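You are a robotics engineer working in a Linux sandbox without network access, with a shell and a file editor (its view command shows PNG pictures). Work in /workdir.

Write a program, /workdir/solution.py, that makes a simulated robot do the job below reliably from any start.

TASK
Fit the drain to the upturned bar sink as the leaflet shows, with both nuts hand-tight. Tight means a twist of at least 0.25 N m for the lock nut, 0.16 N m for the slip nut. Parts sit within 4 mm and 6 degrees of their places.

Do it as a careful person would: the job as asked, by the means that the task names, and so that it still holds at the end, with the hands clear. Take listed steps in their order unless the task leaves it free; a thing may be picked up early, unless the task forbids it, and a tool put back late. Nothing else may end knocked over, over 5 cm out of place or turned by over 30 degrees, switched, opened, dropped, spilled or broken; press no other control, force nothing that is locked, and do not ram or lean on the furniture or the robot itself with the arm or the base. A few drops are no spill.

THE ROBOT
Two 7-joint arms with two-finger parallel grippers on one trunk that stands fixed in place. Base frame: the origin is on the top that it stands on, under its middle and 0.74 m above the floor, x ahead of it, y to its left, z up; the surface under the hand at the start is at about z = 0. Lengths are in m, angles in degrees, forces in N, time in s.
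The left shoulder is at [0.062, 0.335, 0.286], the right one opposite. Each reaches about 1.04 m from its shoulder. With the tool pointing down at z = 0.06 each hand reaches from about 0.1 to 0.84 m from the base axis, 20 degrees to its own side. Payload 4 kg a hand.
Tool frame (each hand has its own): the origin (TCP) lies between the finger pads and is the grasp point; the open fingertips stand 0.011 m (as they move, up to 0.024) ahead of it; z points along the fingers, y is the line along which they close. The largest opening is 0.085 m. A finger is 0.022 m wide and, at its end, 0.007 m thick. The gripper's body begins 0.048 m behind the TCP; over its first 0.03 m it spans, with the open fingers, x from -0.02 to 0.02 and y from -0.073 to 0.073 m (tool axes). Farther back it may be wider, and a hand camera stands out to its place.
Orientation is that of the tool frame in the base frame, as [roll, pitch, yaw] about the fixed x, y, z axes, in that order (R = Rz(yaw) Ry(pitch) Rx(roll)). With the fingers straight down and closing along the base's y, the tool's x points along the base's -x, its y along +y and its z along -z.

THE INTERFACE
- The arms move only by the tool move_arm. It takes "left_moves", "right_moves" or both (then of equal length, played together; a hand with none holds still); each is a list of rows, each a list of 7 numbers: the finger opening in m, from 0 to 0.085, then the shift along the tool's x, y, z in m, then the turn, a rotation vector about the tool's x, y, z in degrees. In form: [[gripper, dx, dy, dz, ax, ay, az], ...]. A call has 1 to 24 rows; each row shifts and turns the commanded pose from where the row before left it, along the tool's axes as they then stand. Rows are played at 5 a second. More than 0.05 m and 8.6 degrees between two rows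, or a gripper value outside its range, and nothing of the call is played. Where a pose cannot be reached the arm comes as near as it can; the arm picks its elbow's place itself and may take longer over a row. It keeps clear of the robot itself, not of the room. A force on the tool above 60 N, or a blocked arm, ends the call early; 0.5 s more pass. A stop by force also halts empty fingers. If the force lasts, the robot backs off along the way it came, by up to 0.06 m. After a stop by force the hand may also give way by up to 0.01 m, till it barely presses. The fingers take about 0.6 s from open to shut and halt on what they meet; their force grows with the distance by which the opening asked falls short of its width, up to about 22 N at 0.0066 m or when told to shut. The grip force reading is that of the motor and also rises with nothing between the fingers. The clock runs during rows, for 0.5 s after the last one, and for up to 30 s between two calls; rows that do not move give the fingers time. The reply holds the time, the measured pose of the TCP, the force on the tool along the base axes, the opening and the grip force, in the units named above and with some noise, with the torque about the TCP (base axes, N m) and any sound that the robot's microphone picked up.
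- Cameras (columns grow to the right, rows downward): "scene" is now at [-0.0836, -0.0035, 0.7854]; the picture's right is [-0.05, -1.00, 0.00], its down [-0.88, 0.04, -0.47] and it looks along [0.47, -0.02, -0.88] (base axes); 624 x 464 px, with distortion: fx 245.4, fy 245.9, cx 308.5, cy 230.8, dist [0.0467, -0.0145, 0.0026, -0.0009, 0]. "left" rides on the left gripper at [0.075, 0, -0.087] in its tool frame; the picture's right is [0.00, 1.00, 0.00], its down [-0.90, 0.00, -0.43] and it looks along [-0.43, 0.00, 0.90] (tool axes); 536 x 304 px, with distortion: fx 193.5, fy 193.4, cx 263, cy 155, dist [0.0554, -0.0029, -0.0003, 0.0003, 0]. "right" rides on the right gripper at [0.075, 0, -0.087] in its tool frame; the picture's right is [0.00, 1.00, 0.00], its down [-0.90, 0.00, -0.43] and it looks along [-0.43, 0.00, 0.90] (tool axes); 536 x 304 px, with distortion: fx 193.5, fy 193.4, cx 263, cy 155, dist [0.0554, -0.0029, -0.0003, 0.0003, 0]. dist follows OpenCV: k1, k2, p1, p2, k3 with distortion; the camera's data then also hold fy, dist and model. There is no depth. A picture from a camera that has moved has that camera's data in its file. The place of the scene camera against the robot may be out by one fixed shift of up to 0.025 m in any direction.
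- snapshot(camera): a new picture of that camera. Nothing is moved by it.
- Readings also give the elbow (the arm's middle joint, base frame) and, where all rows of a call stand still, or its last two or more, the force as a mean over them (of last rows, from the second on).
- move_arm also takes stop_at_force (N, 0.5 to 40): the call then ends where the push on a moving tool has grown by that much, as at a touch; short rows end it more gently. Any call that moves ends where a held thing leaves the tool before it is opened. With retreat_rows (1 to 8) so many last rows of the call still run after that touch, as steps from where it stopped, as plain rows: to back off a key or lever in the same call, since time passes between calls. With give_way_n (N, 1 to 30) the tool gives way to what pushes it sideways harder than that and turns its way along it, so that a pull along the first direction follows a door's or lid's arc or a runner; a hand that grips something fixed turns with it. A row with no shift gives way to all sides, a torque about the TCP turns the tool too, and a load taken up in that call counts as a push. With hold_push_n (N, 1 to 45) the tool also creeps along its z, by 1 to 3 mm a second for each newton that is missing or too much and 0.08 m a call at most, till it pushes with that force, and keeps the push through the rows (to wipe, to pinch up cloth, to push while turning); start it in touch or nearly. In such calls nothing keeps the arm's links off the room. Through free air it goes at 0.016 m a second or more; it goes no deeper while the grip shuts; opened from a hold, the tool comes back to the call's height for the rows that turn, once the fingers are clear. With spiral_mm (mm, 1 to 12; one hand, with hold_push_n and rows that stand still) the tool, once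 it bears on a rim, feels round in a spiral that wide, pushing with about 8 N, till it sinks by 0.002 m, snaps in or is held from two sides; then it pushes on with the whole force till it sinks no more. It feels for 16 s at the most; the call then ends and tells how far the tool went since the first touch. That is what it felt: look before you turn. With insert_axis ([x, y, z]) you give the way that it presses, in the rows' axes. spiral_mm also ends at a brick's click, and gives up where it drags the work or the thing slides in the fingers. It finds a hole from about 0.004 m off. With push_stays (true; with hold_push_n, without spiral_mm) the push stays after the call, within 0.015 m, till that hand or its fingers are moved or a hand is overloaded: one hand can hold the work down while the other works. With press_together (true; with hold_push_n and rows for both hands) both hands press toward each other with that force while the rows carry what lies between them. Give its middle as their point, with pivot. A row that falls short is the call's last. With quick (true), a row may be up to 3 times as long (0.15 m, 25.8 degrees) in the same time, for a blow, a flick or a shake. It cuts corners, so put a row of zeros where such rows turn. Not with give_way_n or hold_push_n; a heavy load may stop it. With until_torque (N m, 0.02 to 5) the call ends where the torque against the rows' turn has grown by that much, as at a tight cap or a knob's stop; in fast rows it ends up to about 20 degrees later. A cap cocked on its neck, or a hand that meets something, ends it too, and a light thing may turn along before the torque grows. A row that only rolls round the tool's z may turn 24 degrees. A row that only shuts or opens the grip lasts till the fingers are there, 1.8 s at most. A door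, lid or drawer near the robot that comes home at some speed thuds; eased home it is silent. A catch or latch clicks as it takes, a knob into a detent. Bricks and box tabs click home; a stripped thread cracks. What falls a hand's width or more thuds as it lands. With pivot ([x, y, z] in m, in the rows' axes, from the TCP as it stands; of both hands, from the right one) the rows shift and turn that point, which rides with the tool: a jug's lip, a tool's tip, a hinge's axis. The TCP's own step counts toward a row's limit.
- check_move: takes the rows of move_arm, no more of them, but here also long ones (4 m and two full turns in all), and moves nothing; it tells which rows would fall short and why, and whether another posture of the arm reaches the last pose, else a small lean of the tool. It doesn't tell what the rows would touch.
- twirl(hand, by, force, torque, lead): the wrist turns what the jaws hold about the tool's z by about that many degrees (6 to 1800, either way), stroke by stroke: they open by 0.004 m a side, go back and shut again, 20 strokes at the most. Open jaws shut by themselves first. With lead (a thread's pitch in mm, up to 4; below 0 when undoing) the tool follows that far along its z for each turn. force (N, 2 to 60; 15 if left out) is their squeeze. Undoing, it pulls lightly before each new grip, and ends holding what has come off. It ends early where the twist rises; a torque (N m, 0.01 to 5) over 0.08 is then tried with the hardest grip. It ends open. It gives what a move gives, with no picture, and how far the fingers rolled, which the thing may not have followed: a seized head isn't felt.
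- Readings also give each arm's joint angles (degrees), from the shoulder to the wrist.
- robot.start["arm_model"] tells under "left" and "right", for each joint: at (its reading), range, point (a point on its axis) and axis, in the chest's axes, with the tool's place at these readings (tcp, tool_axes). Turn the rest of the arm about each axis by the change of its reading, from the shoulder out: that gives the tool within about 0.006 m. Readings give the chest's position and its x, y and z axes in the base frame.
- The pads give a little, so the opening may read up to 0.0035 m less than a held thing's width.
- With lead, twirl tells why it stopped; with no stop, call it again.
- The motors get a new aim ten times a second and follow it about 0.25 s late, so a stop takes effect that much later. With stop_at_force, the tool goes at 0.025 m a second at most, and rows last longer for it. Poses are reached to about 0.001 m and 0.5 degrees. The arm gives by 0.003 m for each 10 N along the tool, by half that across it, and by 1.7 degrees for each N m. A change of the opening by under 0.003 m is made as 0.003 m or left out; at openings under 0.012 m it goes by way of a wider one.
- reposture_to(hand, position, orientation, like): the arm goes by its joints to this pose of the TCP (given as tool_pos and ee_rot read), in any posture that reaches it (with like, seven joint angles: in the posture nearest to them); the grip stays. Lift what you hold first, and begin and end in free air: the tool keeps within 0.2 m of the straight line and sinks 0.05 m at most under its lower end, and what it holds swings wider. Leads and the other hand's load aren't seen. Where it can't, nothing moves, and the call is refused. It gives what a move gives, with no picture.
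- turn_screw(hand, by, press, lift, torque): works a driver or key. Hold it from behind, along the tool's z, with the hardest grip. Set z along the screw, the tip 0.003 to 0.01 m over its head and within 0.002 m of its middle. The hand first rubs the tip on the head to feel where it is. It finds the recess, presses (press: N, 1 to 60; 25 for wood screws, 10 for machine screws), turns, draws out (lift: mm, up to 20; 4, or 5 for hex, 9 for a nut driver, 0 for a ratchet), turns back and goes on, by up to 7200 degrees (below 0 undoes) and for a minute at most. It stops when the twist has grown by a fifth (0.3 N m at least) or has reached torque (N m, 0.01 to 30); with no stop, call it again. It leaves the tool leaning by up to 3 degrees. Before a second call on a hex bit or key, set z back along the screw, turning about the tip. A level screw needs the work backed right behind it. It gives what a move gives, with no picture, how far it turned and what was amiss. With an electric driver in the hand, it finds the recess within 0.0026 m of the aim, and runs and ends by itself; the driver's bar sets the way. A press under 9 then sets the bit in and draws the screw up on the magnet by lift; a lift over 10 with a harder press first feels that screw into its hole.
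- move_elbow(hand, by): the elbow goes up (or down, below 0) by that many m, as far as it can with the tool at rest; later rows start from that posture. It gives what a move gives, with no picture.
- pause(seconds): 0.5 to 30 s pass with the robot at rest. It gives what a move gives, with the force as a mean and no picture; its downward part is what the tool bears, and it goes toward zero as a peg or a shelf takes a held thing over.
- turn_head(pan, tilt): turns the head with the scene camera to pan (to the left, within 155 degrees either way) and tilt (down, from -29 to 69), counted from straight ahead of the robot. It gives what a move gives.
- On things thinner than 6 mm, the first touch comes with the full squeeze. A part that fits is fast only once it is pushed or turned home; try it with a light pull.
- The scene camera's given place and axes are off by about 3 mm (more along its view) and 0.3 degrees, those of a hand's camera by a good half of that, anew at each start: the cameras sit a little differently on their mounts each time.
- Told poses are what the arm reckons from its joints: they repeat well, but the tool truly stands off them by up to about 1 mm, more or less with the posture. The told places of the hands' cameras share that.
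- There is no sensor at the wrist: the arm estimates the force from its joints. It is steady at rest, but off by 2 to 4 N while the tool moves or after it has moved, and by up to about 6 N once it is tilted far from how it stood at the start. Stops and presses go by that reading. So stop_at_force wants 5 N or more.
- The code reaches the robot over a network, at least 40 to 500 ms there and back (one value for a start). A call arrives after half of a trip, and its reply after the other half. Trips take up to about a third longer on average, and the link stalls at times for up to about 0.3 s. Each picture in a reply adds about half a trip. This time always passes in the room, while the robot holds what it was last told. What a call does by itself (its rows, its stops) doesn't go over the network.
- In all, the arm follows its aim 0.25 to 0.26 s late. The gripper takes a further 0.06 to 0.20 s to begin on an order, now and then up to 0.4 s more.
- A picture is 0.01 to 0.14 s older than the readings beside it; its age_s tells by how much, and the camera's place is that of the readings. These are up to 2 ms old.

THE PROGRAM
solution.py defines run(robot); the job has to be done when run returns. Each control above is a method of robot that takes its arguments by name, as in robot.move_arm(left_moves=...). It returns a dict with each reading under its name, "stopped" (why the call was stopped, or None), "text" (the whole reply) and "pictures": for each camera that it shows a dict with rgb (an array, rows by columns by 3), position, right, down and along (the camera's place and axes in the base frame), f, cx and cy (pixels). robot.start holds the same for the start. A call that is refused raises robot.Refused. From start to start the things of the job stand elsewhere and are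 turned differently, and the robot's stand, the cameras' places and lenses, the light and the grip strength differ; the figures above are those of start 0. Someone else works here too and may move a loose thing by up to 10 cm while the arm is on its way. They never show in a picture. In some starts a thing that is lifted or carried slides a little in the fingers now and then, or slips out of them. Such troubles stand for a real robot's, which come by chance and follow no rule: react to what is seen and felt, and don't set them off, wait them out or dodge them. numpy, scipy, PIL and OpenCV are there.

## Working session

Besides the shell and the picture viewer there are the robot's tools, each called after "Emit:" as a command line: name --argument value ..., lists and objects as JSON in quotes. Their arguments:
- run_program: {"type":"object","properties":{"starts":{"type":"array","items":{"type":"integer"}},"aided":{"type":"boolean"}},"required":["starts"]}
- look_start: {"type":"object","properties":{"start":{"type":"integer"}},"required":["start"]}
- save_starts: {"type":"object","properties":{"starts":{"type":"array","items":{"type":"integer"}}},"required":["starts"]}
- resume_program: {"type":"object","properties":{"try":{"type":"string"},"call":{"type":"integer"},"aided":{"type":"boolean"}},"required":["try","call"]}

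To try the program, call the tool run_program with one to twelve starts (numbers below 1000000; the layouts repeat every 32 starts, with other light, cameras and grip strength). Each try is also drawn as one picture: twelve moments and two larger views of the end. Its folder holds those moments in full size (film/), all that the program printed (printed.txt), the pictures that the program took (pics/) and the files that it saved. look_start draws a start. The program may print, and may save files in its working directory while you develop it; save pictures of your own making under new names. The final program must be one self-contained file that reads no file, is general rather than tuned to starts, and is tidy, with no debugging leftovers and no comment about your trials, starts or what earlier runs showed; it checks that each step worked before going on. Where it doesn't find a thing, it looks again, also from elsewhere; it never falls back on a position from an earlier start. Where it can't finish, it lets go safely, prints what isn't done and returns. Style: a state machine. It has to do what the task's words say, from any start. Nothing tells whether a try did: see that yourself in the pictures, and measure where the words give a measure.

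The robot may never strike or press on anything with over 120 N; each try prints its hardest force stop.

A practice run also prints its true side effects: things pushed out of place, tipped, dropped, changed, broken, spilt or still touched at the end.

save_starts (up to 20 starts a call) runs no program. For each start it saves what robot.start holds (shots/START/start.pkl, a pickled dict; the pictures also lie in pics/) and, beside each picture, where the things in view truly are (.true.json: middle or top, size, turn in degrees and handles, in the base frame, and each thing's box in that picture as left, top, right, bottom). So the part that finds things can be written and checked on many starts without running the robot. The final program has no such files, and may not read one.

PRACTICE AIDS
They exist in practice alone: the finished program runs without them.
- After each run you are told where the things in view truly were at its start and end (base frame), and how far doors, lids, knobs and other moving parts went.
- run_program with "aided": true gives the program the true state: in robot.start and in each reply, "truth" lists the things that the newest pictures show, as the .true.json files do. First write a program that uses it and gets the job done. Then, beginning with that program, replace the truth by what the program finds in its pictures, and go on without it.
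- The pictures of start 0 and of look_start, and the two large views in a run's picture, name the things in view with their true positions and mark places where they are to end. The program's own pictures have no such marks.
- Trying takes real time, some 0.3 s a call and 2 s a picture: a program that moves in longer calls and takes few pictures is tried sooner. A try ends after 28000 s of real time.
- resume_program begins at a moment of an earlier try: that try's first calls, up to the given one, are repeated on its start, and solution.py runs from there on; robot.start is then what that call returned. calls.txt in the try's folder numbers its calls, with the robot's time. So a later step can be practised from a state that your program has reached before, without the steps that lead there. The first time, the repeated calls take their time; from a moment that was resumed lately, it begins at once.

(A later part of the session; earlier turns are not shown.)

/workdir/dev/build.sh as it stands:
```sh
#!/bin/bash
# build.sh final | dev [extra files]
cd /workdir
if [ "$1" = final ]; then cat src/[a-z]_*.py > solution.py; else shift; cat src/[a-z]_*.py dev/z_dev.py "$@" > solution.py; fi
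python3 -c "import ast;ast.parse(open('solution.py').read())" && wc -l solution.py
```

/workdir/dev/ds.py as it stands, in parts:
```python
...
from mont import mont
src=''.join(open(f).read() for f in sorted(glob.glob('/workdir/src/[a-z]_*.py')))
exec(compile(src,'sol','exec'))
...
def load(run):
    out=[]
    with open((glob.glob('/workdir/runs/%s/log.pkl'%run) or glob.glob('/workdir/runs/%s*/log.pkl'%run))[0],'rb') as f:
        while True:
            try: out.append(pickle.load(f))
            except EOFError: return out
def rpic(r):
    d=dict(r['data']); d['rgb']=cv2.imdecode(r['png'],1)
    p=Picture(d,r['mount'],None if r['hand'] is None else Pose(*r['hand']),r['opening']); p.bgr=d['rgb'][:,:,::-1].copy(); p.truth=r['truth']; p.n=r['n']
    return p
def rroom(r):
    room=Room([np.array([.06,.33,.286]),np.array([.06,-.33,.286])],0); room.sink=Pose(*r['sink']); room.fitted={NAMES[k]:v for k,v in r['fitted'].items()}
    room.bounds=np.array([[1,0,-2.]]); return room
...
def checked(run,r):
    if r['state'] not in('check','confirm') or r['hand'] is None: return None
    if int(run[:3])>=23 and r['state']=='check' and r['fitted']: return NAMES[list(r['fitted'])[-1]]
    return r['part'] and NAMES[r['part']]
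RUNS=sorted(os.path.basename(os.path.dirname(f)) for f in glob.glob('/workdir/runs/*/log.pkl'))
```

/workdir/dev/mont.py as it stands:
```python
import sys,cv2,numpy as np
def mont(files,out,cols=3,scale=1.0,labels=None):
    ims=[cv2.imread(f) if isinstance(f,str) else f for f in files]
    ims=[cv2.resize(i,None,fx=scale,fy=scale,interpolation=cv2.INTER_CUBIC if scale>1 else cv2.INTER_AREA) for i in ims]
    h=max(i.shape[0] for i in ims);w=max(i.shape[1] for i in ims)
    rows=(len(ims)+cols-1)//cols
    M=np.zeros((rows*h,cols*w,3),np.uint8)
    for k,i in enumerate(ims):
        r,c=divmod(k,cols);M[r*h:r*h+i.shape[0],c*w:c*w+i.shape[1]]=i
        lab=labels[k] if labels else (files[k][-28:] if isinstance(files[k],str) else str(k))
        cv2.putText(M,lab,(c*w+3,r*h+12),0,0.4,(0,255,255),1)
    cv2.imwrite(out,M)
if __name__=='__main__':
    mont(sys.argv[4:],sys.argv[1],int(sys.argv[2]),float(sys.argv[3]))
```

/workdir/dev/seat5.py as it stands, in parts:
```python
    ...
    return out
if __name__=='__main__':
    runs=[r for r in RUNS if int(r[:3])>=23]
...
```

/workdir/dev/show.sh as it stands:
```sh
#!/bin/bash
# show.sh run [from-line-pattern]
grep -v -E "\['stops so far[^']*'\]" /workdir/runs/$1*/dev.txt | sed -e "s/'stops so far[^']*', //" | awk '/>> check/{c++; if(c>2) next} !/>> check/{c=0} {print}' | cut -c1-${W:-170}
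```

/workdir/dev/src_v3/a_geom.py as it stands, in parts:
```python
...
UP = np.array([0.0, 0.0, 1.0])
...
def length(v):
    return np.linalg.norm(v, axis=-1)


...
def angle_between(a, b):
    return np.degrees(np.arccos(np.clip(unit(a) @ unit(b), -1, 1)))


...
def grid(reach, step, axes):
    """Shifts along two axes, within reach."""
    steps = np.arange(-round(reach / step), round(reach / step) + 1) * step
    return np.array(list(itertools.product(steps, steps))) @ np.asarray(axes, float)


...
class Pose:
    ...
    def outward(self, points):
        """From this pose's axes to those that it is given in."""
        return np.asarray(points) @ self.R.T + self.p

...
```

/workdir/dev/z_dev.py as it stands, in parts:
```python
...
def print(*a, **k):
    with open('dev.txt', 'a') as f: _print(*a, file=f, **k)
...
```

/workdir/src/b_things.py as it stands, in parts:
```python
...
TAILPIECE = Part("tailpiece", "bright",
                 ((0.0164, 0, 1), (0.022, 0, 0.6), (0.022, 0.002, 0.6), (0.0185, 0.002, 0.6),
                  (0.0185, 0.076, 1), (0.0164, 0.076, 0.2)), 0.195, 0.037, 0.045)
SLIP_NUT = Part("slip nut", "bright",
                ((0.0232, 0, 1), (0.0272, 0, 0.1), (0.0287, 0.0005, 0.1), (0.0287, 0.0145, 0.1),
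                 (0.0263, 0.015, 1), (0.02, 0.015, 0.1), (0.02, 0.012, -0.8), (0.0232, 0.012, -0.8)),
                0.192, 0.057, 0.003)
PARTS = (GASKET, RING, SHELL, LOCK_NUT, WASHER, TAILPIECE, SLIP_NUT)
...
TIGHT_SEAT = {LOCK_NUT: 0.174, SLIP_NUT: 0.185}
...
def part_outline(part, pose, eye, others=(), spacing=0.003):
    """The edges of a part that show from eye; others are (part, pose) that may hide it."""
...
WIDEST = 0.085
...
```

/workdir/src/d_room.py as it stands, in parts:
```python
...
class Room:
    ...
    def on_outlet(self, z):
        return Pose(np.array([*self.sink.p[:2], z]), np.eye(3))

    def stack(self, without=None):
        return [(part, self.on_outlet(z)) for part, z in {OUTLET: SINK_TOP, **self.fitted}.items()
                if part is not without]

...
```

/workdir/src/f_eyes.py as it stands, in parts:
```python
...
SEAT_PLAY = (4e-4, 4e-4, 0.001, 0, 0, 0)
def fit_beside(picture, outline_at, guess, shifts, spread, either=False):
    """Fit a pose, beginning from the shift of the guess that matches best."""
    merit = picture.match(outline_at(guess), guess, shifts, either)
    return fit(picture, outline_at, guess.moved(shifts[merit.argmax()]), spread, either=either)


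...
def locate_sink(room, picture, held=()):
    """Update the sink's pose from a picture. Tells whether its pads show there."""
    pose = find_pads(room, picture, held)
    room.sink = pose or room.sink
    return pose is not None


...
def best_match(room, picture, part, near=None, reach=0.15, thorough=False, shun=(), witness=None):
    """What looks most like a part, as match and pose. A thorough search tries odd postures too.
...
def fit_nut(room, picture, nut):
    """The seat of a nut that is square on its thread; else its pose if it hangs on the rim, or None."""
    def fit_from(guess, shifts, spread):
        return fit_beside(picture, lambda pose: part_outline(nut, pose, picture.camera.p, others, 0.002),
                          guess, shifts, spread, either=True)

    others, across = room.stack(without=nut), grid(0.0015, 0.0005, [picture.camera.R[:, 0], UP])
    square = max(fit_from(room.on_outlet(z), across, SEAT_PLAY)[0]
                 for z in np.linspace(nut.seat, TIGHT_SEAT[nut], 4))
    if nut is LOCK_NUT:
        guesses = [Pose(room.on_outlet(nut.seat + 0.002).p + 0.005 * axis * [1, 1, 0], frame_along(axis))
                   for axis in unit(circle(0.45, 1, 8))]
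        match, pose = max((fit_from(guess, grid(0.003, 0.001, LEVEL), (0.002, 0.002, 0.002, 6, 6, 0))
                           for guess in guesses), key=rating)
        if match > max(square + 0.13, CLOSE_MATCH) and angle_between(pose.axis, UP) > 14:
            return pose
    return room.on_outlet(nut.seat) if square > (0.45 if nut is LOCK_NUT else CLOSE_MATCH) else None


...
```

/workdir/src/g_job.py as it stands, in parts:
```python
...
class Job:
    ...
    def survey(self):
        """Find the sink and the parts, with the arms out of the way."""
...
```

```bash
cd /workdir/dev; sed -i "s#glob.glob('/workdir/src/\[a-z\]_\*.py')#glob.glob(os.environ.get('SRC','/workdir/src')+'/[a-z]_*.py')#" ds.py; head -5 ds.py
cat > seat8.py <<'E'
from seat5 import *
def one(run):
    out=[]
    try: L=load(run)
    except Exception: return out
    for r in L:
        if r['state']!='check' or r['hand'] is None or not r['truth'] or r['sink'] is None: continue
        part=checked(run,r)
        if part not in (TAILPIECE,SLIP_NUT): continue
        nut=SLIP_NUT
        below=PARTS[PARTS.index(nut)-1]; tb=r['truth'].get(below.name)
        if not tb or abs(tb['centre'][2]-below.seat-below.height/2)>0.003 or tb['tilt']>5: continue
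        t=r['truth'].get(nut.name)
        room=rroom(r); room.fitted.pop(nut,None); room.fitted[below]=below.seat; p=rpic(r)
        if angle_between(p.camera.R[:,2],-UP)<30 or not locate_sink(room,p): continue
        near=bool(t) and length(np.array(t['centre'])[:2]-room.sink.p[:2])<0.03 and 0.22>t['centre'][2]>0.15
        others, across = room.stack(without=nut), grid(0.0015, 0.0005, [p.camera.R[:, 0], UP])
        sq=max(fit_beside(p, lambda pose: part_outline(nut, pose, p.camera.p, others, 0.002), room.on_outlet(z), across, SEAT_PLAY, either=True)[0] for z in np.linspace(nut.seat, TIGHT_SEAT[nut], 4))
        out.append((bool(near),round(float(sq),2),run,r['n']))
    return out
if __name__=='__main__':
    with Pool(os.cpu_count()) as P: R=sum(P.map(one,[r for r in RUNS if int(r[:3])>=23],1),[])
    A=sorted(x[1:] for x in R if x[0]); B=sorted(x[1:] for x in R if not x[0])
    print('present',len(A),np.percentile([a[0] for a in A],[0,5,25,50,75]),A[:6]); print('absent',len(B),np.percentile([a[0] for a in B],[50,75,95,100]),B[-4:])
E
python3 seat8.py; SRC=/workdir/dev/src_v3 python3 seat8.py
```

```text
import sys,glob,json,re,os,time,cv2,numpy as np
sys.path.insert(0,'/workdir/dev')
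from mont import mont
src=''.join(open(f).read() for f in sorted(glob.glob(os.environ.get('SRC','/workdir/src')+'/[a-z]_*.py')))
exec(compile(src,'sol','exec'))
present 106 [0.56   0.68   0.7925 0.83   0.86  ] [(0.56, '100_start7', 1859), (0.59, '100_start7', 648), (0.63, '100_start7', 1226), (0.63, '100_start7', 1780), (0.65, '100_start7', 1254), (0.67, '049_start52', 310)]
absent 130 [0.32   0.3675 0.42   0.46  ] [(0.43, '035_start16', 322), (0.43, '049_start46', 284), (0.44, '085_start73', 461), (0.46, '102_start21', 879)]
present 106 [0.64  0.705 0.8   0.84  0.86 ] [(0.64, '100_start7', 1859), (0.65, '100_start7', 1254), (0.65, '100_start7', 1780), (0.69, '100_start7', 648), (0.69, '100_start7', 1226), (0.7, '049_start52', 310)]
absent 130 [0.39   0.44   0.4955 0.53  ] [(0.51, '049_start42', 292), (0.51, '049_start63', 292), (0.52, '107_start116', 131), (0.53, '049_start46', 284)]
```

```bash
cd /workdir/dev; cat > nut6.py <<'E'
from ds import *
from multiprocessing import Pool
S=pickle.load(open('/tmp/nutset.pkl','rb'))
up=[r for r in S if r['truth']['slip nut']['tilt']<=5]
def one(r):
    t=r['truth']['slip nut']; p=rpic(r); room=rroom(r); room.lifted=set(PARTS); c=np.array(t['centre'])
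    m,pose=best_match(room,p,SLIP_NUT,c,0.04,False)
    return (m, 99 if pose is None else 1000*length(pose.outward(.0075*UP)-c), 99 if pose is None else angle_between(pose.axis,UP), length(p.camera.p-c), r['n'])
if __name__=='__main__':
    with Pool(2) as P: R=np.array(P.map(one,up,4))
    np.set_printoptions(precision=2,suppress=True,linewidth=200)
    print(len(R)); print(np.percentile(R[:,:3],[0,1,5,25,50,75,95,99,100],axis=0).T); print(R[np.argsort(R[:,0])[:8]])
E
time python3 nut6.py; SRC=/workdir/dev/src_v3 python3 nut6.py; cat nutset.py
```

```text
417
[[0.5  0.66 0.77 0.91 0.95 0.97 0.98 0.98 0.98]
 [0.68 0.69 0.8  1.07 1.42 1.83 2.88 3.45 3.9 ]
 [0.   0.   0.   0.   0.   0.   0.   1.82 2.89]]
[[  0.5    1.95   0.     0.12 351.  ]
 [  0.62   1.43   0.     0.19 419.  ]
 [  0.65   1.23   0.     0.12 492.  ]
 [  0.65   1.17   0.     0.13 328.  ]
 [  0.66   1.9    0.     0.12 335.  ]
 [  0.67   2.47   0.     0.11 300.  ]
 [  0.7    1.02   0.     0.13 302.  ]
 [  0.71   1.66   0.     0.13 340.  ]]
417
[[0.58 0.72 0.81 0.92 0.96 0.97 0.98 0.98 0.99]
 [0.51 0.52 0.63 0.97 1.34 1.75 2.87 3.59 3.86]
 [0.   0.   0.   0.   0.   0.   0.   2.12 3.37]]
[[  0.58   1.61   0.     0.12 351.  ]
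 [  0.65   1.21   0.     0.19 419.  ]
 [  0.66   0.97   0.     0.13 328.  ]
 [  0.71   2.43   0.     0.11 300.  ]
 [  0.72   0.98   0.     0.13 302.  ]
 [  0.72   0.74   0.     0.12 463.  ]
 [  0.72   2.55   0.     0.13 300.  ]
 [  0.73   1.5    0.     0.19 346.  ]]
from ds import *
S=[]
for run in RUNS:
    if int(run[:3])<15: continue
    try: L=load(run)
    except Exception: continue
    for r in L:
        t=r['truth'].get('slip nut')
        if not t or r['hand'] is None or r['sink'] is None or r['load'] or r['part']!='slip nut' or r['state'] not in('find','pick') or t['centre'][2]>0.05: continue
        p=rpic(r)
        if not p.sees(np.array(t['centre'])+circle(0.03,0)).all() or length(p.camera.p-t['centre'])>0.42: continue
        r['run']=run; S.append(r)
pickle.dump(S,open('/tmp/nutset.pkl','wb'))
c=Counter((r['run'],r['truth']['slip nut']['tilt']//15*15) for r in S if r['truth']['slip nut']['tilt']>5)
print(len(S),sorted(c.items())); print(S[-1]['truth']['slip nut'])
real	0m13.012s
user	0m24.347s
sys	0m1.116s
```

```bash
cd /workdir; sed -i 's/square > (0.45 if nut is LOCK_NUT else CLOSE_MATCH)/square > (0.45 if nut is LOCK_NUT else 0.52)/' src/f_eyes.py; grep -n "0.45 if nut" src/f_eyes.py
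cat > dev/x30.py <<'E'
def skip_to(job, part):
    for p in PARTS[:PARTS.index(part)]:
        job.room.fitted[p] = TIGHT_SEAT.get(p, p.seat); job.tight.add(p); job.room.loose.pop(p, None); job.room.lifted.add(p)
DROPS = {}
def dev_main(job):
    job.survey()
    skip_to(job, SLIP_NUT); job.room.lifted.add(SLIP_NUT)
    for a in job.arms: a.jaws = WIDEST
    state = job.find
    for k in range(STEPS):
        if SLIP_NUT in job.room.fitted or state == job.finish or job.missed: break
        try: state = state()
        except Setback as e: print(f"Setback: {e}."); state = job.recover
STEPS = 24
E
dev/build.sh dev dev/drops.py dev/x30.py; sed -n 1,391p src/e_arm.py
```

```text
273:    return room.on_outlet(nut.seat) if square > (0.45 if nut is LOCK_NUT else 0.52) else None
2363 solution.py
# ---------------------------------------------------------------------------- the arms

UPPER_ARM, FOREARM, WRIST = 0.421, 0.314, 0.3095
# Balls that cover the hand behind its palm, with its camera: x, y, z and radius.
HAND_BALLS = np.array([(0.083, -0.01, -0.10, 0.026), (0.083, 0.01, -0.10, 0.026),
                       (0.06, -0.025, -0.16, 0.03), (0.06, 0.025, -0.16, 0.03),
                       (-0.035, 0, -0.103, 0.028), (0, 0, -0.11, 0.04), (0, 0, -0.16, 0.045),
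                       (0, 0, -0.21, 0.045), (0, 0, -0.26, 0.045), (0, 0, -0.31, 0.05)])
SNUG, ROOMY = 0.003, 0.018      # least gap to other things at a grasp, and on the way
STANDOFF = 0.075                # from the last look at a part to the grasp


def backed(pose, by):
    return pose.moved(-by * pose.axis)


class Setback(Exception):
    """A step did not work; the job has to look how things stand and try again."""


class NoWay(Setback):
    """A hand cannot get to where it is needed. Nothing was moved."""


class Link:
    """The robot's controls and its latest readings."""

    def __init__(self, robot):
        self.robot = robot
        self.readings = robot.start

    def call(self, control, **arguments):
        try:
            reply = getattr(self.robot, control)(**arguments)
        except self.robot.Refused as refusal:
            raise Setback(f"{control} was refused: {refusal}") from refusal
        if "left_tool_pos" in reply:
            self.readings = reply
        return reply


class Arm:
    def __init__(self, link, name):
        self.link, self.name = link, name
        self.sense = 1 if name == "right" else -1       # of the first and the last joint
        start = link.readings
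        self.shoulder = np.add(start["chest position"], start["arm_model"][name]["point"][1])
        self.shoulder[:2] = start["arm_model"][name]["point"][0][:2]
        self.room = self.other = None
        self.aim = self.pose            # the commanded pose, which the rows build on
        self.jaws = WIDEST
        self.mount = np.zeros(6)
        self.calibrated = False
        self.load = self.held = None    # the part in the jaws, and its pose in the tool frame
        self.gripped = 0.0              # the opening at which the jaws closed on it
        self.mishaps = []               # poses at which the arm was stopped, or was making for then

    def reading(self, name):
        return self.link.readings[f"{self.name}_{name}"]

    @property
    def pose(self):
        axes = Rotation.from_euler("xyz", self.reading("ee_rot"), degrees=True).as_matrix()
        return Pose(np.array(self.reading("tool_pos"), float), axes)

    @property
    def opening(self):
        return self.reading("opening")

    @property
    def joints(self):
        return np.array(self.reading("joint angles"), float)

    @property
    def slant(self):
        """The lean of the tool at which the held part stands upright."""
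        return np.degrees(np.arctan2(self.held.axis[0], -self.held.axis[2]))

    def picture(self):
        data = self.link.call("snapshot", camera=self.name)["pictures"][self.name]
        return Picture(data, self.mount, self.pose, self.opening)

    def links(self):
        """Cylinders that cover this arm as it stands."""
        pose, elbow = self.pose, np.array(self.reading("elbow"))
        wrist = pose.p - WRIST * pose.axis
        return [rod(self.shoulder, elbow, 0.05), rod(elbow, wrist, 0.05),
                rod(wrist, pose.outward([0.03, 0, -0.06]), 0.075)]

    # ---- planning

    def elbows(self, wrists):
        """Where the elbow is for each place of the wrist, when it is kept high."""
        reach = wrists - self.shoulder
        span = length(reach)
        cosine = (UPPER_ARM ** 2 + span ** 2 - FOREARM ** 2) / (2 * UPPER_ARM * span)
        rise = (np.arcsin(reach[..., 2] / span) + np.arccos(np.clip(cosine, -1, 1)))[..., None]
        return self.shoulder + UPPER_ARM * (np.cos(rise) * unit(reach * [1, 1, 0]) + np.sin(rise) * UP)

    def postures(self, poses):
        """The joint angles for each tool pose, with the elbow high and the wrist bent forward."""
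        p, R = np.array([pose.p for pose in poses]), np.array([pose.R for pose in poses])
        wrist = p - WRIST * R[:, :, 2]
        elbow, out = self.elbows(wrist), unit((wrist - self.shoulder) * [1, 1, 0])
        upper, fore, side = unit(elbow - self.shoulder), unit(wrist - elbow), np.cross(UP, out)
        tool = np.stack([np.cross(side, fore), side, fore], axis=1) @ R * [-1, -1, 1]
        roll, twist = bearing(tool[:, :, 2].T), bearing((tool[:, 2] * [-1, 1, 1]).T)
        lift, drop = (bearing([v[:, 2], np.sum(v * out, axis=1)]) for v in (upper, fore))
        return np.column_stack([self.sense * bearing(out.T), lift, 0 * lift, (drop - lift) % 360,
                                -self.sense * roll, angle_between(tool[:, :, 2], UP), -self.sense * twist])

    def balls(self, poses, opening=None):
        """Middles and radii of balls that cover the hand, its load and the forearm at each pose."""
        corners = gripper_blocks(self.jaws_width() if opening is None else opening)
        if self.load:
            corners += [self.held.outward(circle(r, z)) for r, z, _ in self.load.profile[1::2]]
        balls = np.vstack([np.pad(np.vstack(corners), ((0, 0), (0, 1))), HAND_BALLS])
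        p, R = np.array([pose.p for pose in poses]), np.array([pose.R for pose in poses])
        wrist = p - WRIST * R[:, :, 2]
        elbow = self.elbows(wrist)
        points = np.concatenate([p[:, None] + np.einsum("nij,kj->nki", R, balls[:, :3]),
                                 np.stack([elbow, (elbow + wrist) / 2], axis=1)], axis=1)
        return points, np.append(balls[:, 3], [0.05, 0.05])

    def closes_in(self, poses):
        """Whether a path comes close to the other arm, and closer than at its start."""
        points, radii = self.balls([self.aim] + poses)
        gaps = np.min([cylinder_gap(points, *link) - radii for link in self.other.links()], axis=(0, 2))
        return gaps.min() < min(gaps[0] - 0.005, SNUG)

    def overshoots(self, poses):
        """Whether a path takes the hand to the table's edge, and farther out than at its ends."""
        points, radii = self.balls(poses)
        within = np.min((self.room.inside(points) - radii)[:, :-2], axis=1)
        return within.min() < min(within[0], within[-1], 0.015) - 0.01

    def burden(self, poses, margin, opening=None, without=None, alone=False, passing=False):
        """A cost for each tool pose: infinite out of reach or within margin of something.

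        The part named by without is no obstacle; with alone, the other arm will make way.
        The arm must also keep out of all that is not known to be free, except low down at a grasp."""
        ends = np.array([pose.outward([0 * UP, -WRIST * UP]) for pose in poses])
        span = length(ends[:, 1] - self.shoulder)
        around, *_, roll, bend, twist = np.abs(self.postures(poses).T)
        # Near a joint's limit, or with a straight wrist, the arm would swing its elbow aside.
        strain = (excess(0.30 - span, 0.025) + excess(span - 0.65, 0.04) + excess(bend - 95, 12)
                  + excess(35 - bend, 7) + excess(roll - 100, 15) + excess(twist - 135, 10)
                  + excess(twist - 80, 35) * (not passing))

        points, radii = self.balls(poses, opening)
        other = [(self.other.shoulder, UP, 0.3, 0.05)] if alone else self.other.links()
        gaps = np.min(self.room.gaps(points, without, other) - radii, axis=-1)
        over_table = np.min(points[..., 2] - radii, axis=1) + Room.SINKAGE
        to_edge = self.room.inside(points) - radii
        to_unknown = self.room.unknown(points, radii)
        doubt = (excess(0.04 - to_edge.min(axis=1), 0.02) + excess(0.035 - to_unknown, 0.02).sum(axis=0)
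                 + excess(0.025 - to_edge[:, -2], 0.006))       # the elbow may swing back into a wall

        cost = strain + excess(0.03 - gaps, 0.012).sum(axis=0) + doubt * (5 if passing else 1)
        for mishap in self.mishaps:
            cost += 20 * np.all(length(ends - mishap.outward([0 * UP, -WRIST * UP])) < 0.08, axis=1)
        fits = ((span > 0.258) & (span < 0.718) & (around < 165) & (bend < 113) & ((twist < 170) | passing)
                & (gaps.min(axis=0) > margin) & (over_table > margin)
                & (to_unknown.min(axis=0) > margin - 0.008))
        return np.where(fits, cost, np.inf)

    def jaws_width(self):
        return self.opening if self.load else self.jaws

    def polar(self, pose):
        """A pose as the wrist's bearing and distance from the shoulder, height, twist and lean."""
        reach = pose.p - WRIST * attitude(pose.yaw, pose.lean)[:, 2] - self.shoulder
        return np.array([bearing(reach), length(reach[:2]), pose.p[2],
                         wrap(pose.yaw - bearing(reach)), pose.lean])

    def from_polar(self, around, out, z, twist, lean):
        R = attitude(around + twist, lean)
        p = self.shoulder + out * heading(around) + WRIST * R[:, 2]
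        return Pose(np.array([p[0], p[1], z]), R)

    def sweep(self, first, last, lowest):
        """Poses between two polar poses. Those out of reach sink, but not below lowest."""
        swing = min(7, 3 / max(first[1], last[1]))
        count = 1 + int(np.max(np.abs(last - first) / (swing, 0.03, 0.04, 15, 10)))
        steps = np.linspace(first, last, count + 1)[1:]
        _, out, z, _, lean = steps.T
        ceiling = (self.shoulder[2] + np.sqrt(np.maximum(0.7 ** 2 - out ** 2, 0))
                   - WRIST * np.cos(np.radians(lean)))
        steps[:, 2] = np.minimum(z, np.maximum(ceiling, lowest))
        return [self.from_polar(*step) for step in steps]

    def routes(self, origin, goal):
        """Ways to the goal from here or nearby, best first: up, round the shoulder, and down."""
        first, last = self.polar(origin), self.polar(goal)
        wound = self.sense * self.joints[6]
        first[3] = wound + wrap(first[3] - wound)
        high = max(first[2], last[2], 0.37)
        found = []
        for start, end, out in itertools.product(
                {min(first[2] + rise, high) for rise in (0, 0.05, 0.11, 0.2, 1)},
                {min(last[2] + rise, high) for rise in (0, 0.08, 1)}, (None, 0.19, 0.3, 0.42, 0.5)):
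            if out and min(start, end) < high:
                continue
            stops = [np.array([*first[:2], start, *first[3:]]), np.array([*last[:2], end, *last[3:]])]
            if out:
                stops[1:1] = [np.array([stop[0], out, high, stop[3], 0]) for stop in stops]
            up = self.sweep(first, stops[0], first[2]) if start > first[2] else []
            across = [pose for a, b in zip(stops, stops[1:])
                      for pose in self.sweep(a, b, min(first[2], last[2]))]
            route = up + across + (self.sweep(stops[-1], last, last[2]) if end > last[2] else [])
            if self.overshoots([origin] + route):
                continue
            cost = self.crossing_cost(route[:-1], (origin, goal))
            if min(pose.p[2] for pose in across) > high - 0.001 and not (out or self.closes_in(route)):
                cost = min(cost, 1000)      # above everything on the table: the last resort
            travel = sum(length(b.p - a.p) for a, b in zip([origin] + route, route))
            found.append((cost + 2 * travel, route[:-1] + [goal]))
        return [route for cost, route in sorted(found, key=rating) if np.isfinite(cost)]

    def detours(self, goal):
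        """Ways to the goal that begin with a step aside, to get out of a narrow place."""
        steps = [[self.aim.moved(share * step) for share in (0.3, 0.6, 1)]
                 for step in np.vstack([circle(0.05, 0.08), circle(0.08, 0.18)])]
        costs = [self.burden(step, SNUG, passing=True).sum() for step in steps]
        return [steps[k] + route for k in np.argsort(costs) if np.isfinite(costs[k])
                for route in self.routes(steps[k][-1], goal)[:1]]

    def crossing_cost(self, poses, ends):
        """The cost of passing these poses; straight above the ends a snug gap will do."""
        if not poses:
            return 0.0
        at_ends = [min(length((pose.p - end.p)[:2]) + end.apart(pose)[1] / 200 for end in ends) < 0.02
                   for pose in poses]
        cost = self.burden(poses, np.where(at_ends, -0.001, ROOMY), passing=True)
        cost = np.where(at_ends & np.isfinite(cost), 0, cost)
        return cost.max() / 2 + cost.sum() / 5

    # ---- moving

    def rows(self, poses):
        steps = [b.seen_from(a) for a, b in zip([self.aim] + poses, poses)]
        return [[float(v) for v in (self.jaws, *step.p,
                                    *Rotation.from_matrix(step.R).as_rotvec(degrees=True))]
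                for step in steps]

    def can_follow(self, poses):
        poses = poses[::-1][::-(-len(poses) // 24)][::-1]
        try:
            reply = self.link.call("check_move", **{f"{self.name}_moves": self.rows(poses)})
        except Setback:
            return False
        return "would fall short" not in reply["text"]

    def follow(self, poses, step=0.035, swing=8.0, **guards):
        """Play a path. Gives why it was stopped, if it was."""
        aims = []
        for a, b in zip([self.aim] + poses, poses):
            count = int(np.max(np.divide(a.apart(b), (step, swing)))) + 1
            aims += [a.toward(b, (k + 1) / count) for k in range(count)]
        for k in range(0, len(aims), 24):
            batch = aims[k:k + 24]
            reply = self.link.call("move_arm", **{f"{self.name}_moves": self.rows(batch)}, **guards)
            far, angle = self.pose.apart(batch[-1])
            self.aim = self.pose if reply["stopped"] or far > 0.002 or angle > 1.5 else batch[-1]
            self.check_hold(reply)
            if reply["stopped"] or far > 0.012 or angle > 6:
                return reply["stopped"] or "the arm fell short"
        return None

    def go(self, poses, **pace):
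        stopped = self.follow(poses, **pace)
        if stopped:
            self.mishaps += [self.pose, poses[-1]]
            raise Setback(f"the {self.name} arm was stopped: {stopped}")

    def settle(self, goal):
        """Go straight to a nearby pose and take out what is left of the error."""
        self.go([goal, goal], step=0.015, swing=5)
        far, angle = self.pose.apart(goal)
        if far > 0.0008 or angle > 0.8:
            self.aim = self.pose
            self.go([goal, goal])

    def route_to(self, goal, then=()):
        """A route that the arm can follow, and the poses after it; None if there is none."""
        routes = self.routes(self.aim, goal) or self.detours(goal)
        return next((route for route in routes[:3] if self.can_follow(route + list(then))), None)

    def travel(self, goals, onward=lambda goal: (), opening=None):
        """Go to the first of these poses that can be got to, and be gone on from."""
        self.jaws = opening or self.jaws
        for goal in goals:
            route = self.route_to(goal, onward(goal))
            if route:
                rolls = np.abs(wrap(np.diff(self.postures([self.aim] + route)[:, 4])))
                legs = np.cumsum(np.maximum(rolls / 45, 1 / 9)).astype(int)
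                for leg in np.unique(legs):
                    self.go([route[k] for k in np.flatnonzero(legs == leg)],
                            step=0.03 if self.load else 0.045)
                    self.straighten()
                self.go([goal])
                return goal
        raise NoWay(f"the {self.name} hand has no way to where it is needed")

    def straighten(self):
        """Bring a strayed elbow back up, so that the arm stands as it was planned.

        A wrist that is bent backward comes right by itself, unless the forearm has rolled over."""
        start, planned = self.joints, self.postures([self.aim])[0]
        strayed = abs(start[2]) > 20 if start[5] > 0 else abs(start[4]) > 90
        if not strayed or abs(planned[6] - start[6]) > 270:
            return
        for like in np.linspace(start, planned, int(np.abs(planned - start).max() // 35) + 2)[1:]:
            try:
                reply = self.link.call(
                    "reposture_to", hand=self.name, position=self.aim.p.tolist(), like=like.tolist(),
                    orientation=Rotation.from_matrix(self.aim.R).as_euler("xyz", degrees=True).tolist())
            except Setback:
                return
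            if reply["stopped"]:
                self.aim = self.pose
            self.check_hold(reply)

    def feel_toward(self, goal, force=8.0, step=0.005):
        """Go slowly toward a pose. Tells whether something was touched on the way."""
        stopped = self.follow([goal], step=step, stop_at_force=force)
        if stopped and "force" not in stopped:
            raise Setback(f"the {self.name} arm was stopped: {stopped}")
        return bool(stopped)

    def rise(self, by):
        self.go([self.aim.moved(max(by, 0) * UP)], step=0.02)

    def withdraw(self):
        """Leave a low spot: upward, or backward if the robot's own body is above."""
        if self.can_follow([self.aim.moved(z * UP) for z in (0.03, 0.07, 0.12)]):
            self.rise(0.04)
        else:
            self.go([self.aim.moved(0.005 * UP), backed(self.aim, STANDOFF)], step=0.02)

    def set_jaws(self, opening):
        self.jaws = min(opening, WIDEST)
        self.follow([self.aim])

    def grasp(self, part, pose):
        """Shut the jaws on a part that has this pose."""
        self.set_jaws(0.0)
        if not -0.004 < self.opening - span(part, pose) < 0.0025:
            raise Setback(f"the jaws did not close on the {part.name}")
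        held = pose.seen_from(self.pose)
        middle = held.outward(part.height / 2 * UP)
        middle[1] = np.sign(middle[1]) * WALL if pinched(part, pose) else 0.0
        axis = unit(held.axis * [1, 0, 1])
        self.held = Pose(middle - part.height / 2 * axis, frame_along(axis))
        self.load, self.gripped = part, self.opening
        self.room.lifted.add(part)

    def release(self, opening):
        self.load = None
        self.set_jaws(opening)

    def twirl(self, by, torque):
        """Screw a nut on from above. Gives how far the fingers rolled and if the twist rose."""
        before = self.joints[6]
        reply = self.link.call("twirl", hand=self.name, by=by, torque=torque, lead=1000 * PITCH)
        self.aim, self.jaws = self.pose, max(self.opening, 0.072)
        wound = self.sense * (self.joints[6] - before)
        self.go([Pose(self.aim.p, self.aim.R @ turn(share * wound * UP)) for share in (0.3, 0.6, 1)])
        if reply["stopped"] and "twist" not in reply["stopped"]:
            raise Setback(f"the nut could not be turned: {reply['stopped']}")
        return reply["fingers rolled"], bool(reply["stopped"])

    def stroke(self, arc, width, torque):
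        """Shut the jaws and swing along an arc. Gives the angle swung and if the twist rose."""
        self.set_jaws(0.0)
        if abs(self.opening - width) > 0.008:
            raise Setback("the jaws did not close on the nut")
        stopped = self.follow(arc[1:], until_torque=torque)
        if stopped and "torque" not in stopped and "twist" not in stopped:
            raise Setback(f"the nut could not be turned: {stopped}")
        if abs(self.opening - width) > 0.008:
            raise Setback("the jaws slid off the nut")
        return abs(wrap(self.pose.yaw - arc[0].yaw)), bool(stopped)

    def check_hold(self, reply):
        if self.load and ("left the tool" in (reply["stopped"] or "") or self.opening < 0.5 * self.gripped):
            part, self.load = self.load, None
            self.room.last_seen[part] = self.pose.outward(self.held.p)
            raise Setback(f"the {part.name} slipped out of the jaws")
```

Emit:
resume_program --try "108_start132" --call 431 --aided true

```text
start 132: the program ran to its end; ended at 1100 s after 142 calls; force stops 0; side effects: none; picture: runs/110_start132/film.png
truly, at the start (base frame, m): rubber gasket middle [0.346, 0.305, 0.02], turned -106.0 degrees; friction ring middle [0.309, 0.174, 0.019], turned -106.0 degrees; lock shell middle [0.346, -0.557, 0.021], turned 28.0 degrees; tailpiece washer middle [0.368, -0.292, 0.006], turned -168.0 degrees; flanged tailpiece middle [0.569, -0.213, 0.038], turned 141.0 degrees; slip nut middle [0.197, -0.344, 0.008], turned -124.0 degrees; bar sink middle [0.31, -0.08, 0.097], turned -90.0 degrees; drain leaflet middle [0.611, 0.239, 0.133], turned -87.0 degrees
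truly, at the end (base frame, m): rubber gasket middle [0.311, -0.08, 0.129], turned -93.0 degrees; friction ring middle [0.312, -0.081, 0.131], turned -100.0 degrees; lock shell middle [0.311, -0.081, 0.153], turned 26.0 degrees; flanged tailpiece middle [0.311, -0.081, 0.233], turned 162.0 degrees; lock nut middle [0.311, -0.081, 0.178], turned -44.0 degrees; slip nut middle [0.311, -0.081, 0.199], turned -160.0 degrees; bar sink middle [0.311, -0.081, 0.097], turned -90.0 degrees; seal rest middle [0.328, 0.239, 0.009], turned -106.0 degrees; sink clip carton middle [0.63, -0.56, 0.04], turned -97.0 degrees
```

```bash
cd /workdir; W=190 dev/show.sh 110
```

```text
== survey [rubber gasket] call 0 t=876
    1 locate_sink True [313.7, -75.8] yaw 89.7 err [3.7, 5.2]
    8 left travel [0.301 0.265 0.38 ] yaw -15 lean 0 q [15, -9, 0, 101, 0, 88, 0]
    9 best_match rubber gasket e1 0.37 at [58.8, -323.1, 0.0] tilt 0 err [-251.2, -243.1, -127.5] (true tilt 0)
    9 best_match rubber gasket e1 0.36 at [57.9, -323.0, -0.0] tilt 0 err [-252.1, -243.0, -127.5] (true tilt 0)
    9 best_match tailpiece e1 0.50 at [473.8, -482.3, 0.0] tilt 0 err [162.8, -402.3, -195.0] (true tilt 0)
== find [slip nut] call 9 t=891
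    14 left travel [ 0.273 -0.112  0.312] yaw -138 lean 0 q [60, 26, -7, 73, 3, 82, 72]
    18 left travel [ 0.299 -0.052  0.317] yaw -58 lean 25 q [60, 3, 3, 107, 0, 45, 1]
    22 left travel [ 0.365 -0.055  0.312] yaw 22 lean 0 q [62, 26, 18, 73, -8, 82, -67]
    23 mount_error 3 views [-0.4, -0.8, -1.4] [ 0.09 -0.1  -0.04] sink [311.0, -80.8]
    28 left travel [ 0.2   -0.265  0.179] yaw -105 lean 25 q [68, 34, -2, 89, -22, 38, 50]
    29 best_match slip nut e3 0.91 at [194.8, -299.7, 14.8] tilt 180 err [-0.2, -0.7, -0.7] (true tilt 180)
== fetch [slip nut] call 29 t=924
== pick [slip nut] call 29 t=924
    33 left travel [ 0.235 -0.289  0.089] yaw -165 lean 30 q [54, 64, -19, 49, -13, 74, 106]
    34 again 0.95 at [195.1, -299.0, 14.8] tilt 180 err [0.1, 0.0, -0.7] (true tilt 180)
    36 left feel_toward False left [0.1, 0.1, 0.3] F [-0.9, -0.3, -1.1]
    38 again 0.77 at [196.1, -298.8, 14.8] tilt 180 err [1.1, 0.2, -0.7] (true tilt 180)
    39 left grasp opening 0.0580 force 22.4 held [-1.0, 0.0, 10.6] slant -150
== set_aside [slip nut] call 41 t=942
    46 left travel [ 0.076 -0.183  0.079] yaw -30 lean -50 q [73, 70, 7, 50, -35, 103, -33]
    47 left feel_toward False left [0.8, 0.2, -0.4] F [0.1, -0.5, 1.4] foot 0.0321
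== check_below [slip nut] call 49 t=961
== check [tailpiece] call 49 t=961
    54 left travel [ 0.354 -0.081  0.3  ] yaw 0 lean -12 q [50, 34, 2, 63, -10, 92, -48]
    55 locate_sink True [311.9, -80.8] yaw 90.1 err [0.9, 0.2]
    55 fit_seated tailpiece [0.0, 0.0, 0.0] tilt 0 true [0.312, -0.08, 0.233] [0.195, 0.271] tilt 0 yaw 165.0
== find [slip nut] call 55 t=970
    59 left travel [ 0.118 -0.179  0.175] yaw 0 lean 0 q [84, 34, 1, 84, -1, 62, -83]
    60 best_match slip nut e3 0.84 at [78.8, -165.1, 32.6] tilt 97 err [1.8, -1.4, 2.6] (true tilt 101)
    66 right travel [ 0.415 -0.535  0.38 ] yaw -30 lean 0 q [-30, 13, 1, 78, 0, 89, 0]
    69 left travel [ 0.088 -0.182  0.213] yaw -60 lean 10 q [82, 27, -12, 91, 13, 55, -39]
    70 best_match slip nut W e3 0.84 at [77.4, -165.3, 32.3] tilt 100 err [0.7, -1.1, 2.1] (true tilt 101)
== fetch [slip nut] call 70 t=993
== pick [slip nut] call 70 t=993
    73 left travel [ 0.056 -0.155  0.114] yaw -25 lean 10 q [96, 34, 0, 99, 13, 44, -80]
    74 again 0.89 at [77.0, -165.5, 30.7] tilt 100 err [0.2, -1.4, 0.5] (true tilt 101)
    74 best_match slip nut W e3 0.83 at [77.3, -165.6, 31.7] tilt 99 err [0.6, -1.5, 1.6] (true tilt 101)
    77 left feel_toward False left [0.3, 0.1, -0.2] F [0.4, -0.4, 0.4]
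    79 again 0.80 at [76.5, -164.8, 30.7] tilt 100 err [-0.3, -0.8, 0.5] (true tilt 101)
    80 left grasp opening 0.0576 force 22.8 held [9.0, 0.0, 9.7] slant -89
== set_aside [slip nut] call 82 t=1018
    87 right travel [ 0.145 -0.649  0.38 ] yaw -75 lean 0 q [-68, 2, 8, 91, 0, 87, 0]
    91 left travel [ 0.068 -0.178  0.073] yaw -30 lean -50 q [65, 70, -17, 52, -17, 96, -42]
    92 left feel_toward False left [-0.6, -0.4, -0.4] F [0.5, 1.1, 0.3] foot 0.0192
== check_below [slip nut] call 94 t=1039
== check [tailpiece] call 94 t=1039
    98 right travel [ 0.35 -0.62  0.38] yaw -45 lean 0 q [-56, 14, -14, 78, 3, 89, -3]
     >> check , 11, 12, 13, 14 (row 6: joint 6 at its end (1 is at the shoulder); short by 0.01 m and 1.0 degrees; another posture of the arm reaches the last pose)
     >> check , 12, 13, 14, 15 (row 6: joint 6 at its end (1 is at the shoulder); short by 0.01 m and 1.0 degrees; another posture of the arm reaches the last pose)
    107 left travel [ 0.342 -0.029  0.291] yaw 60 lean -22 q [39, 18, 2, 92, -24, 69, -88]
    108 locate_sink True [312.4, -80.3] yaw 90.0 err [1.4, 0.7]
    108 fit_seated tailpiece [0.0, 0.0, 0.0] tilt 0 true [0.312, -0.08, 0.233] [0.195, 0.271] tilt 0 yaw 165.0
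== find [slip nut] call 108 t=1053
    112 left travel [ 0.117 -0.177  0.175] yaw 0 lean 0 q [77, 34, -10, 85, 7, 62, -89]
    113 best_match slip nut e3 0.96 at [71.0, -174.4, -0.2] tilt 0 err [-0.0, -1.4, -0.7] (true tilt 0)
== fetch [slip nut] call 113 t=1060
== pick [slip nut] call 113 t=1060
    116 left travel [ 0.071 -0.174  0.098] yaw -30 lean -0 q [78, 40, -17, 91, 14, 50, -70]
    117 again 0.91 at [70.4, -173.5, -0.2] tilt 0 err [-0.6, -0.5, -0.7] (true tilt 0)
    120 left feel_toward False left [-0.5, 0.3, -0.2] F [-1.3, -1.9, 0.8]
    122 again 0.80 at [70.4, -172.9, -0.2] tilt 0 err [-0.6, 0.1, -0.7] (true tilt 0)
    123 left grasp opening 0.0580 force 22.6 held [-0.6, 0.0, 23.2] slant 0
== carry [slip nut] call 125 t=1077
    129 left travel [ 0.313 -0.081  0.319] yaw -30 lean 0 q [49, 25, -16, 73, 7, 83, -34]
== lower [slip nut] call 129 t=1083
    130 fit_held SLIDE [-0.6, 0.2, 1.2] 4.2  at [311.8, -81.1, 295.2] tilt 4 err [0.3, -0.4, -1.4] (true tilt 0)
    130 locate_sink True [311.8, -80.9] yaw 90.1 err [0.8, 0.1]
    133 fit_held kept at [311.7, -81.3, 296.2] tilt 0 err [-0.3, -0.3, -1.3] (true tilt 4)
    133 locate_sink True [311.8, -80.8] yaw 90.1 err [0.8, 0.2]
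    136 left feel_toward False left [-0.8, 0.1, 0.6] F [1.0, -1.8, -0.9] foot 0.2046
== check [slip nut] call 138 t=1097
    141 left travel [ 0.353 -0.092  0.297] yaw -15 lean -12 q [45, 37, -12, 58, 0, 95, -41]
    142 locate_sink True [312.2, -81.2] yaw 90.1 err [1.2, -0.2]
    142 fit_seated slip nut [0.0, 0.0, 0.0] tilt 0 true [0.311, -0.081, 0.199] [0.192, 0.207] tilt 0 yaw -160.0
```

View /workdir/runs/110_start132/film.png

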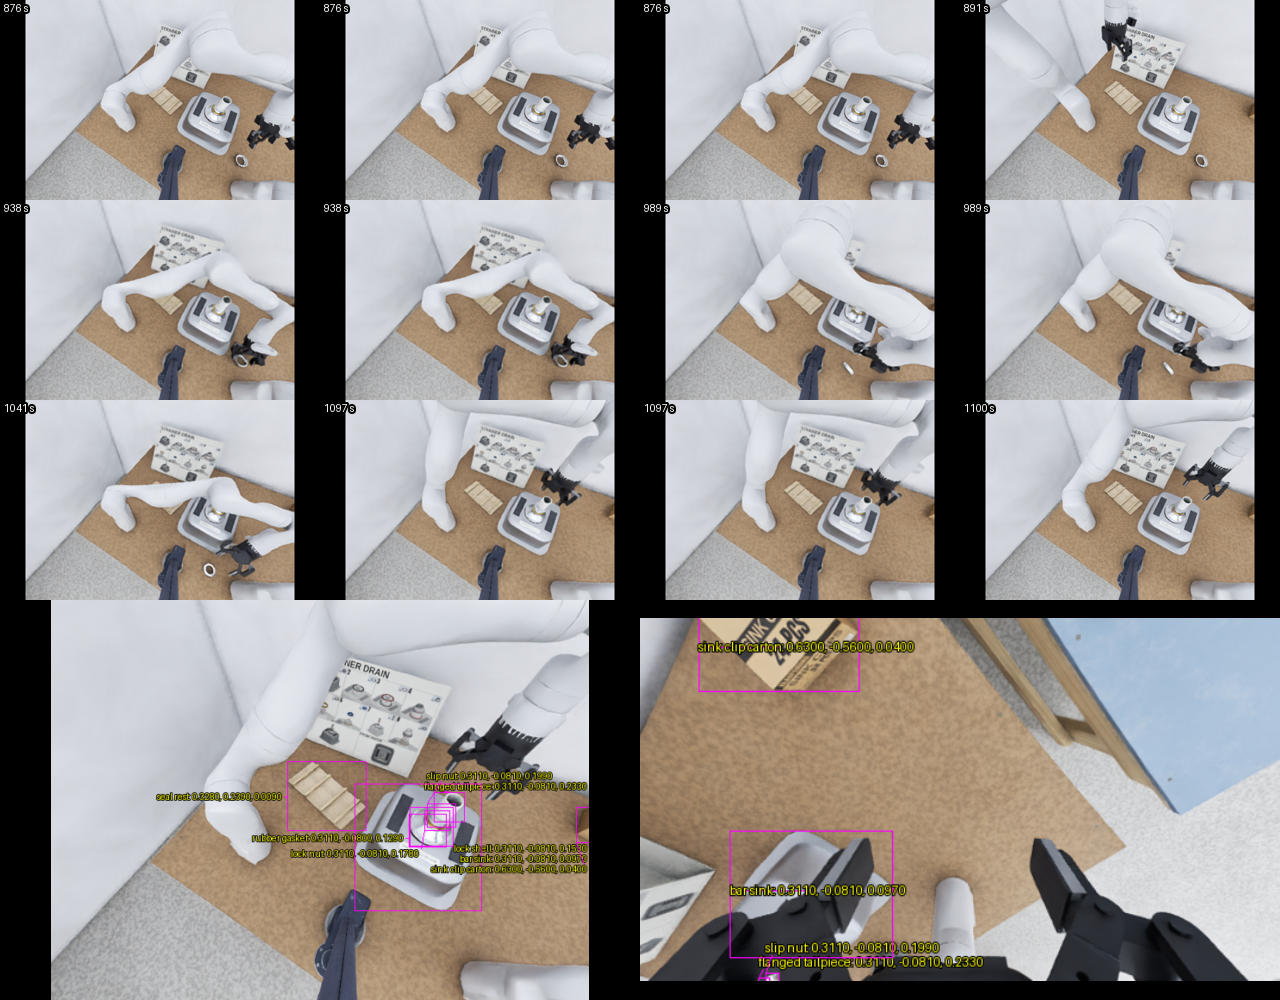

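```bash
cd /workdir; dev/build.sh final; awk 'length>110' solution.py; cp solution.py dev/final_v4.py; rm -rf dev/src_v4; cp -r src dev/src_v4; python3 -m pyflakes solution.py 2>&1 | head; grep -n -i -E "open\(|truth|pickle|start [0-9]|trial|debug" solution.py
```

```text
2203 solution.py
python3.13: No module named pyflakes
```

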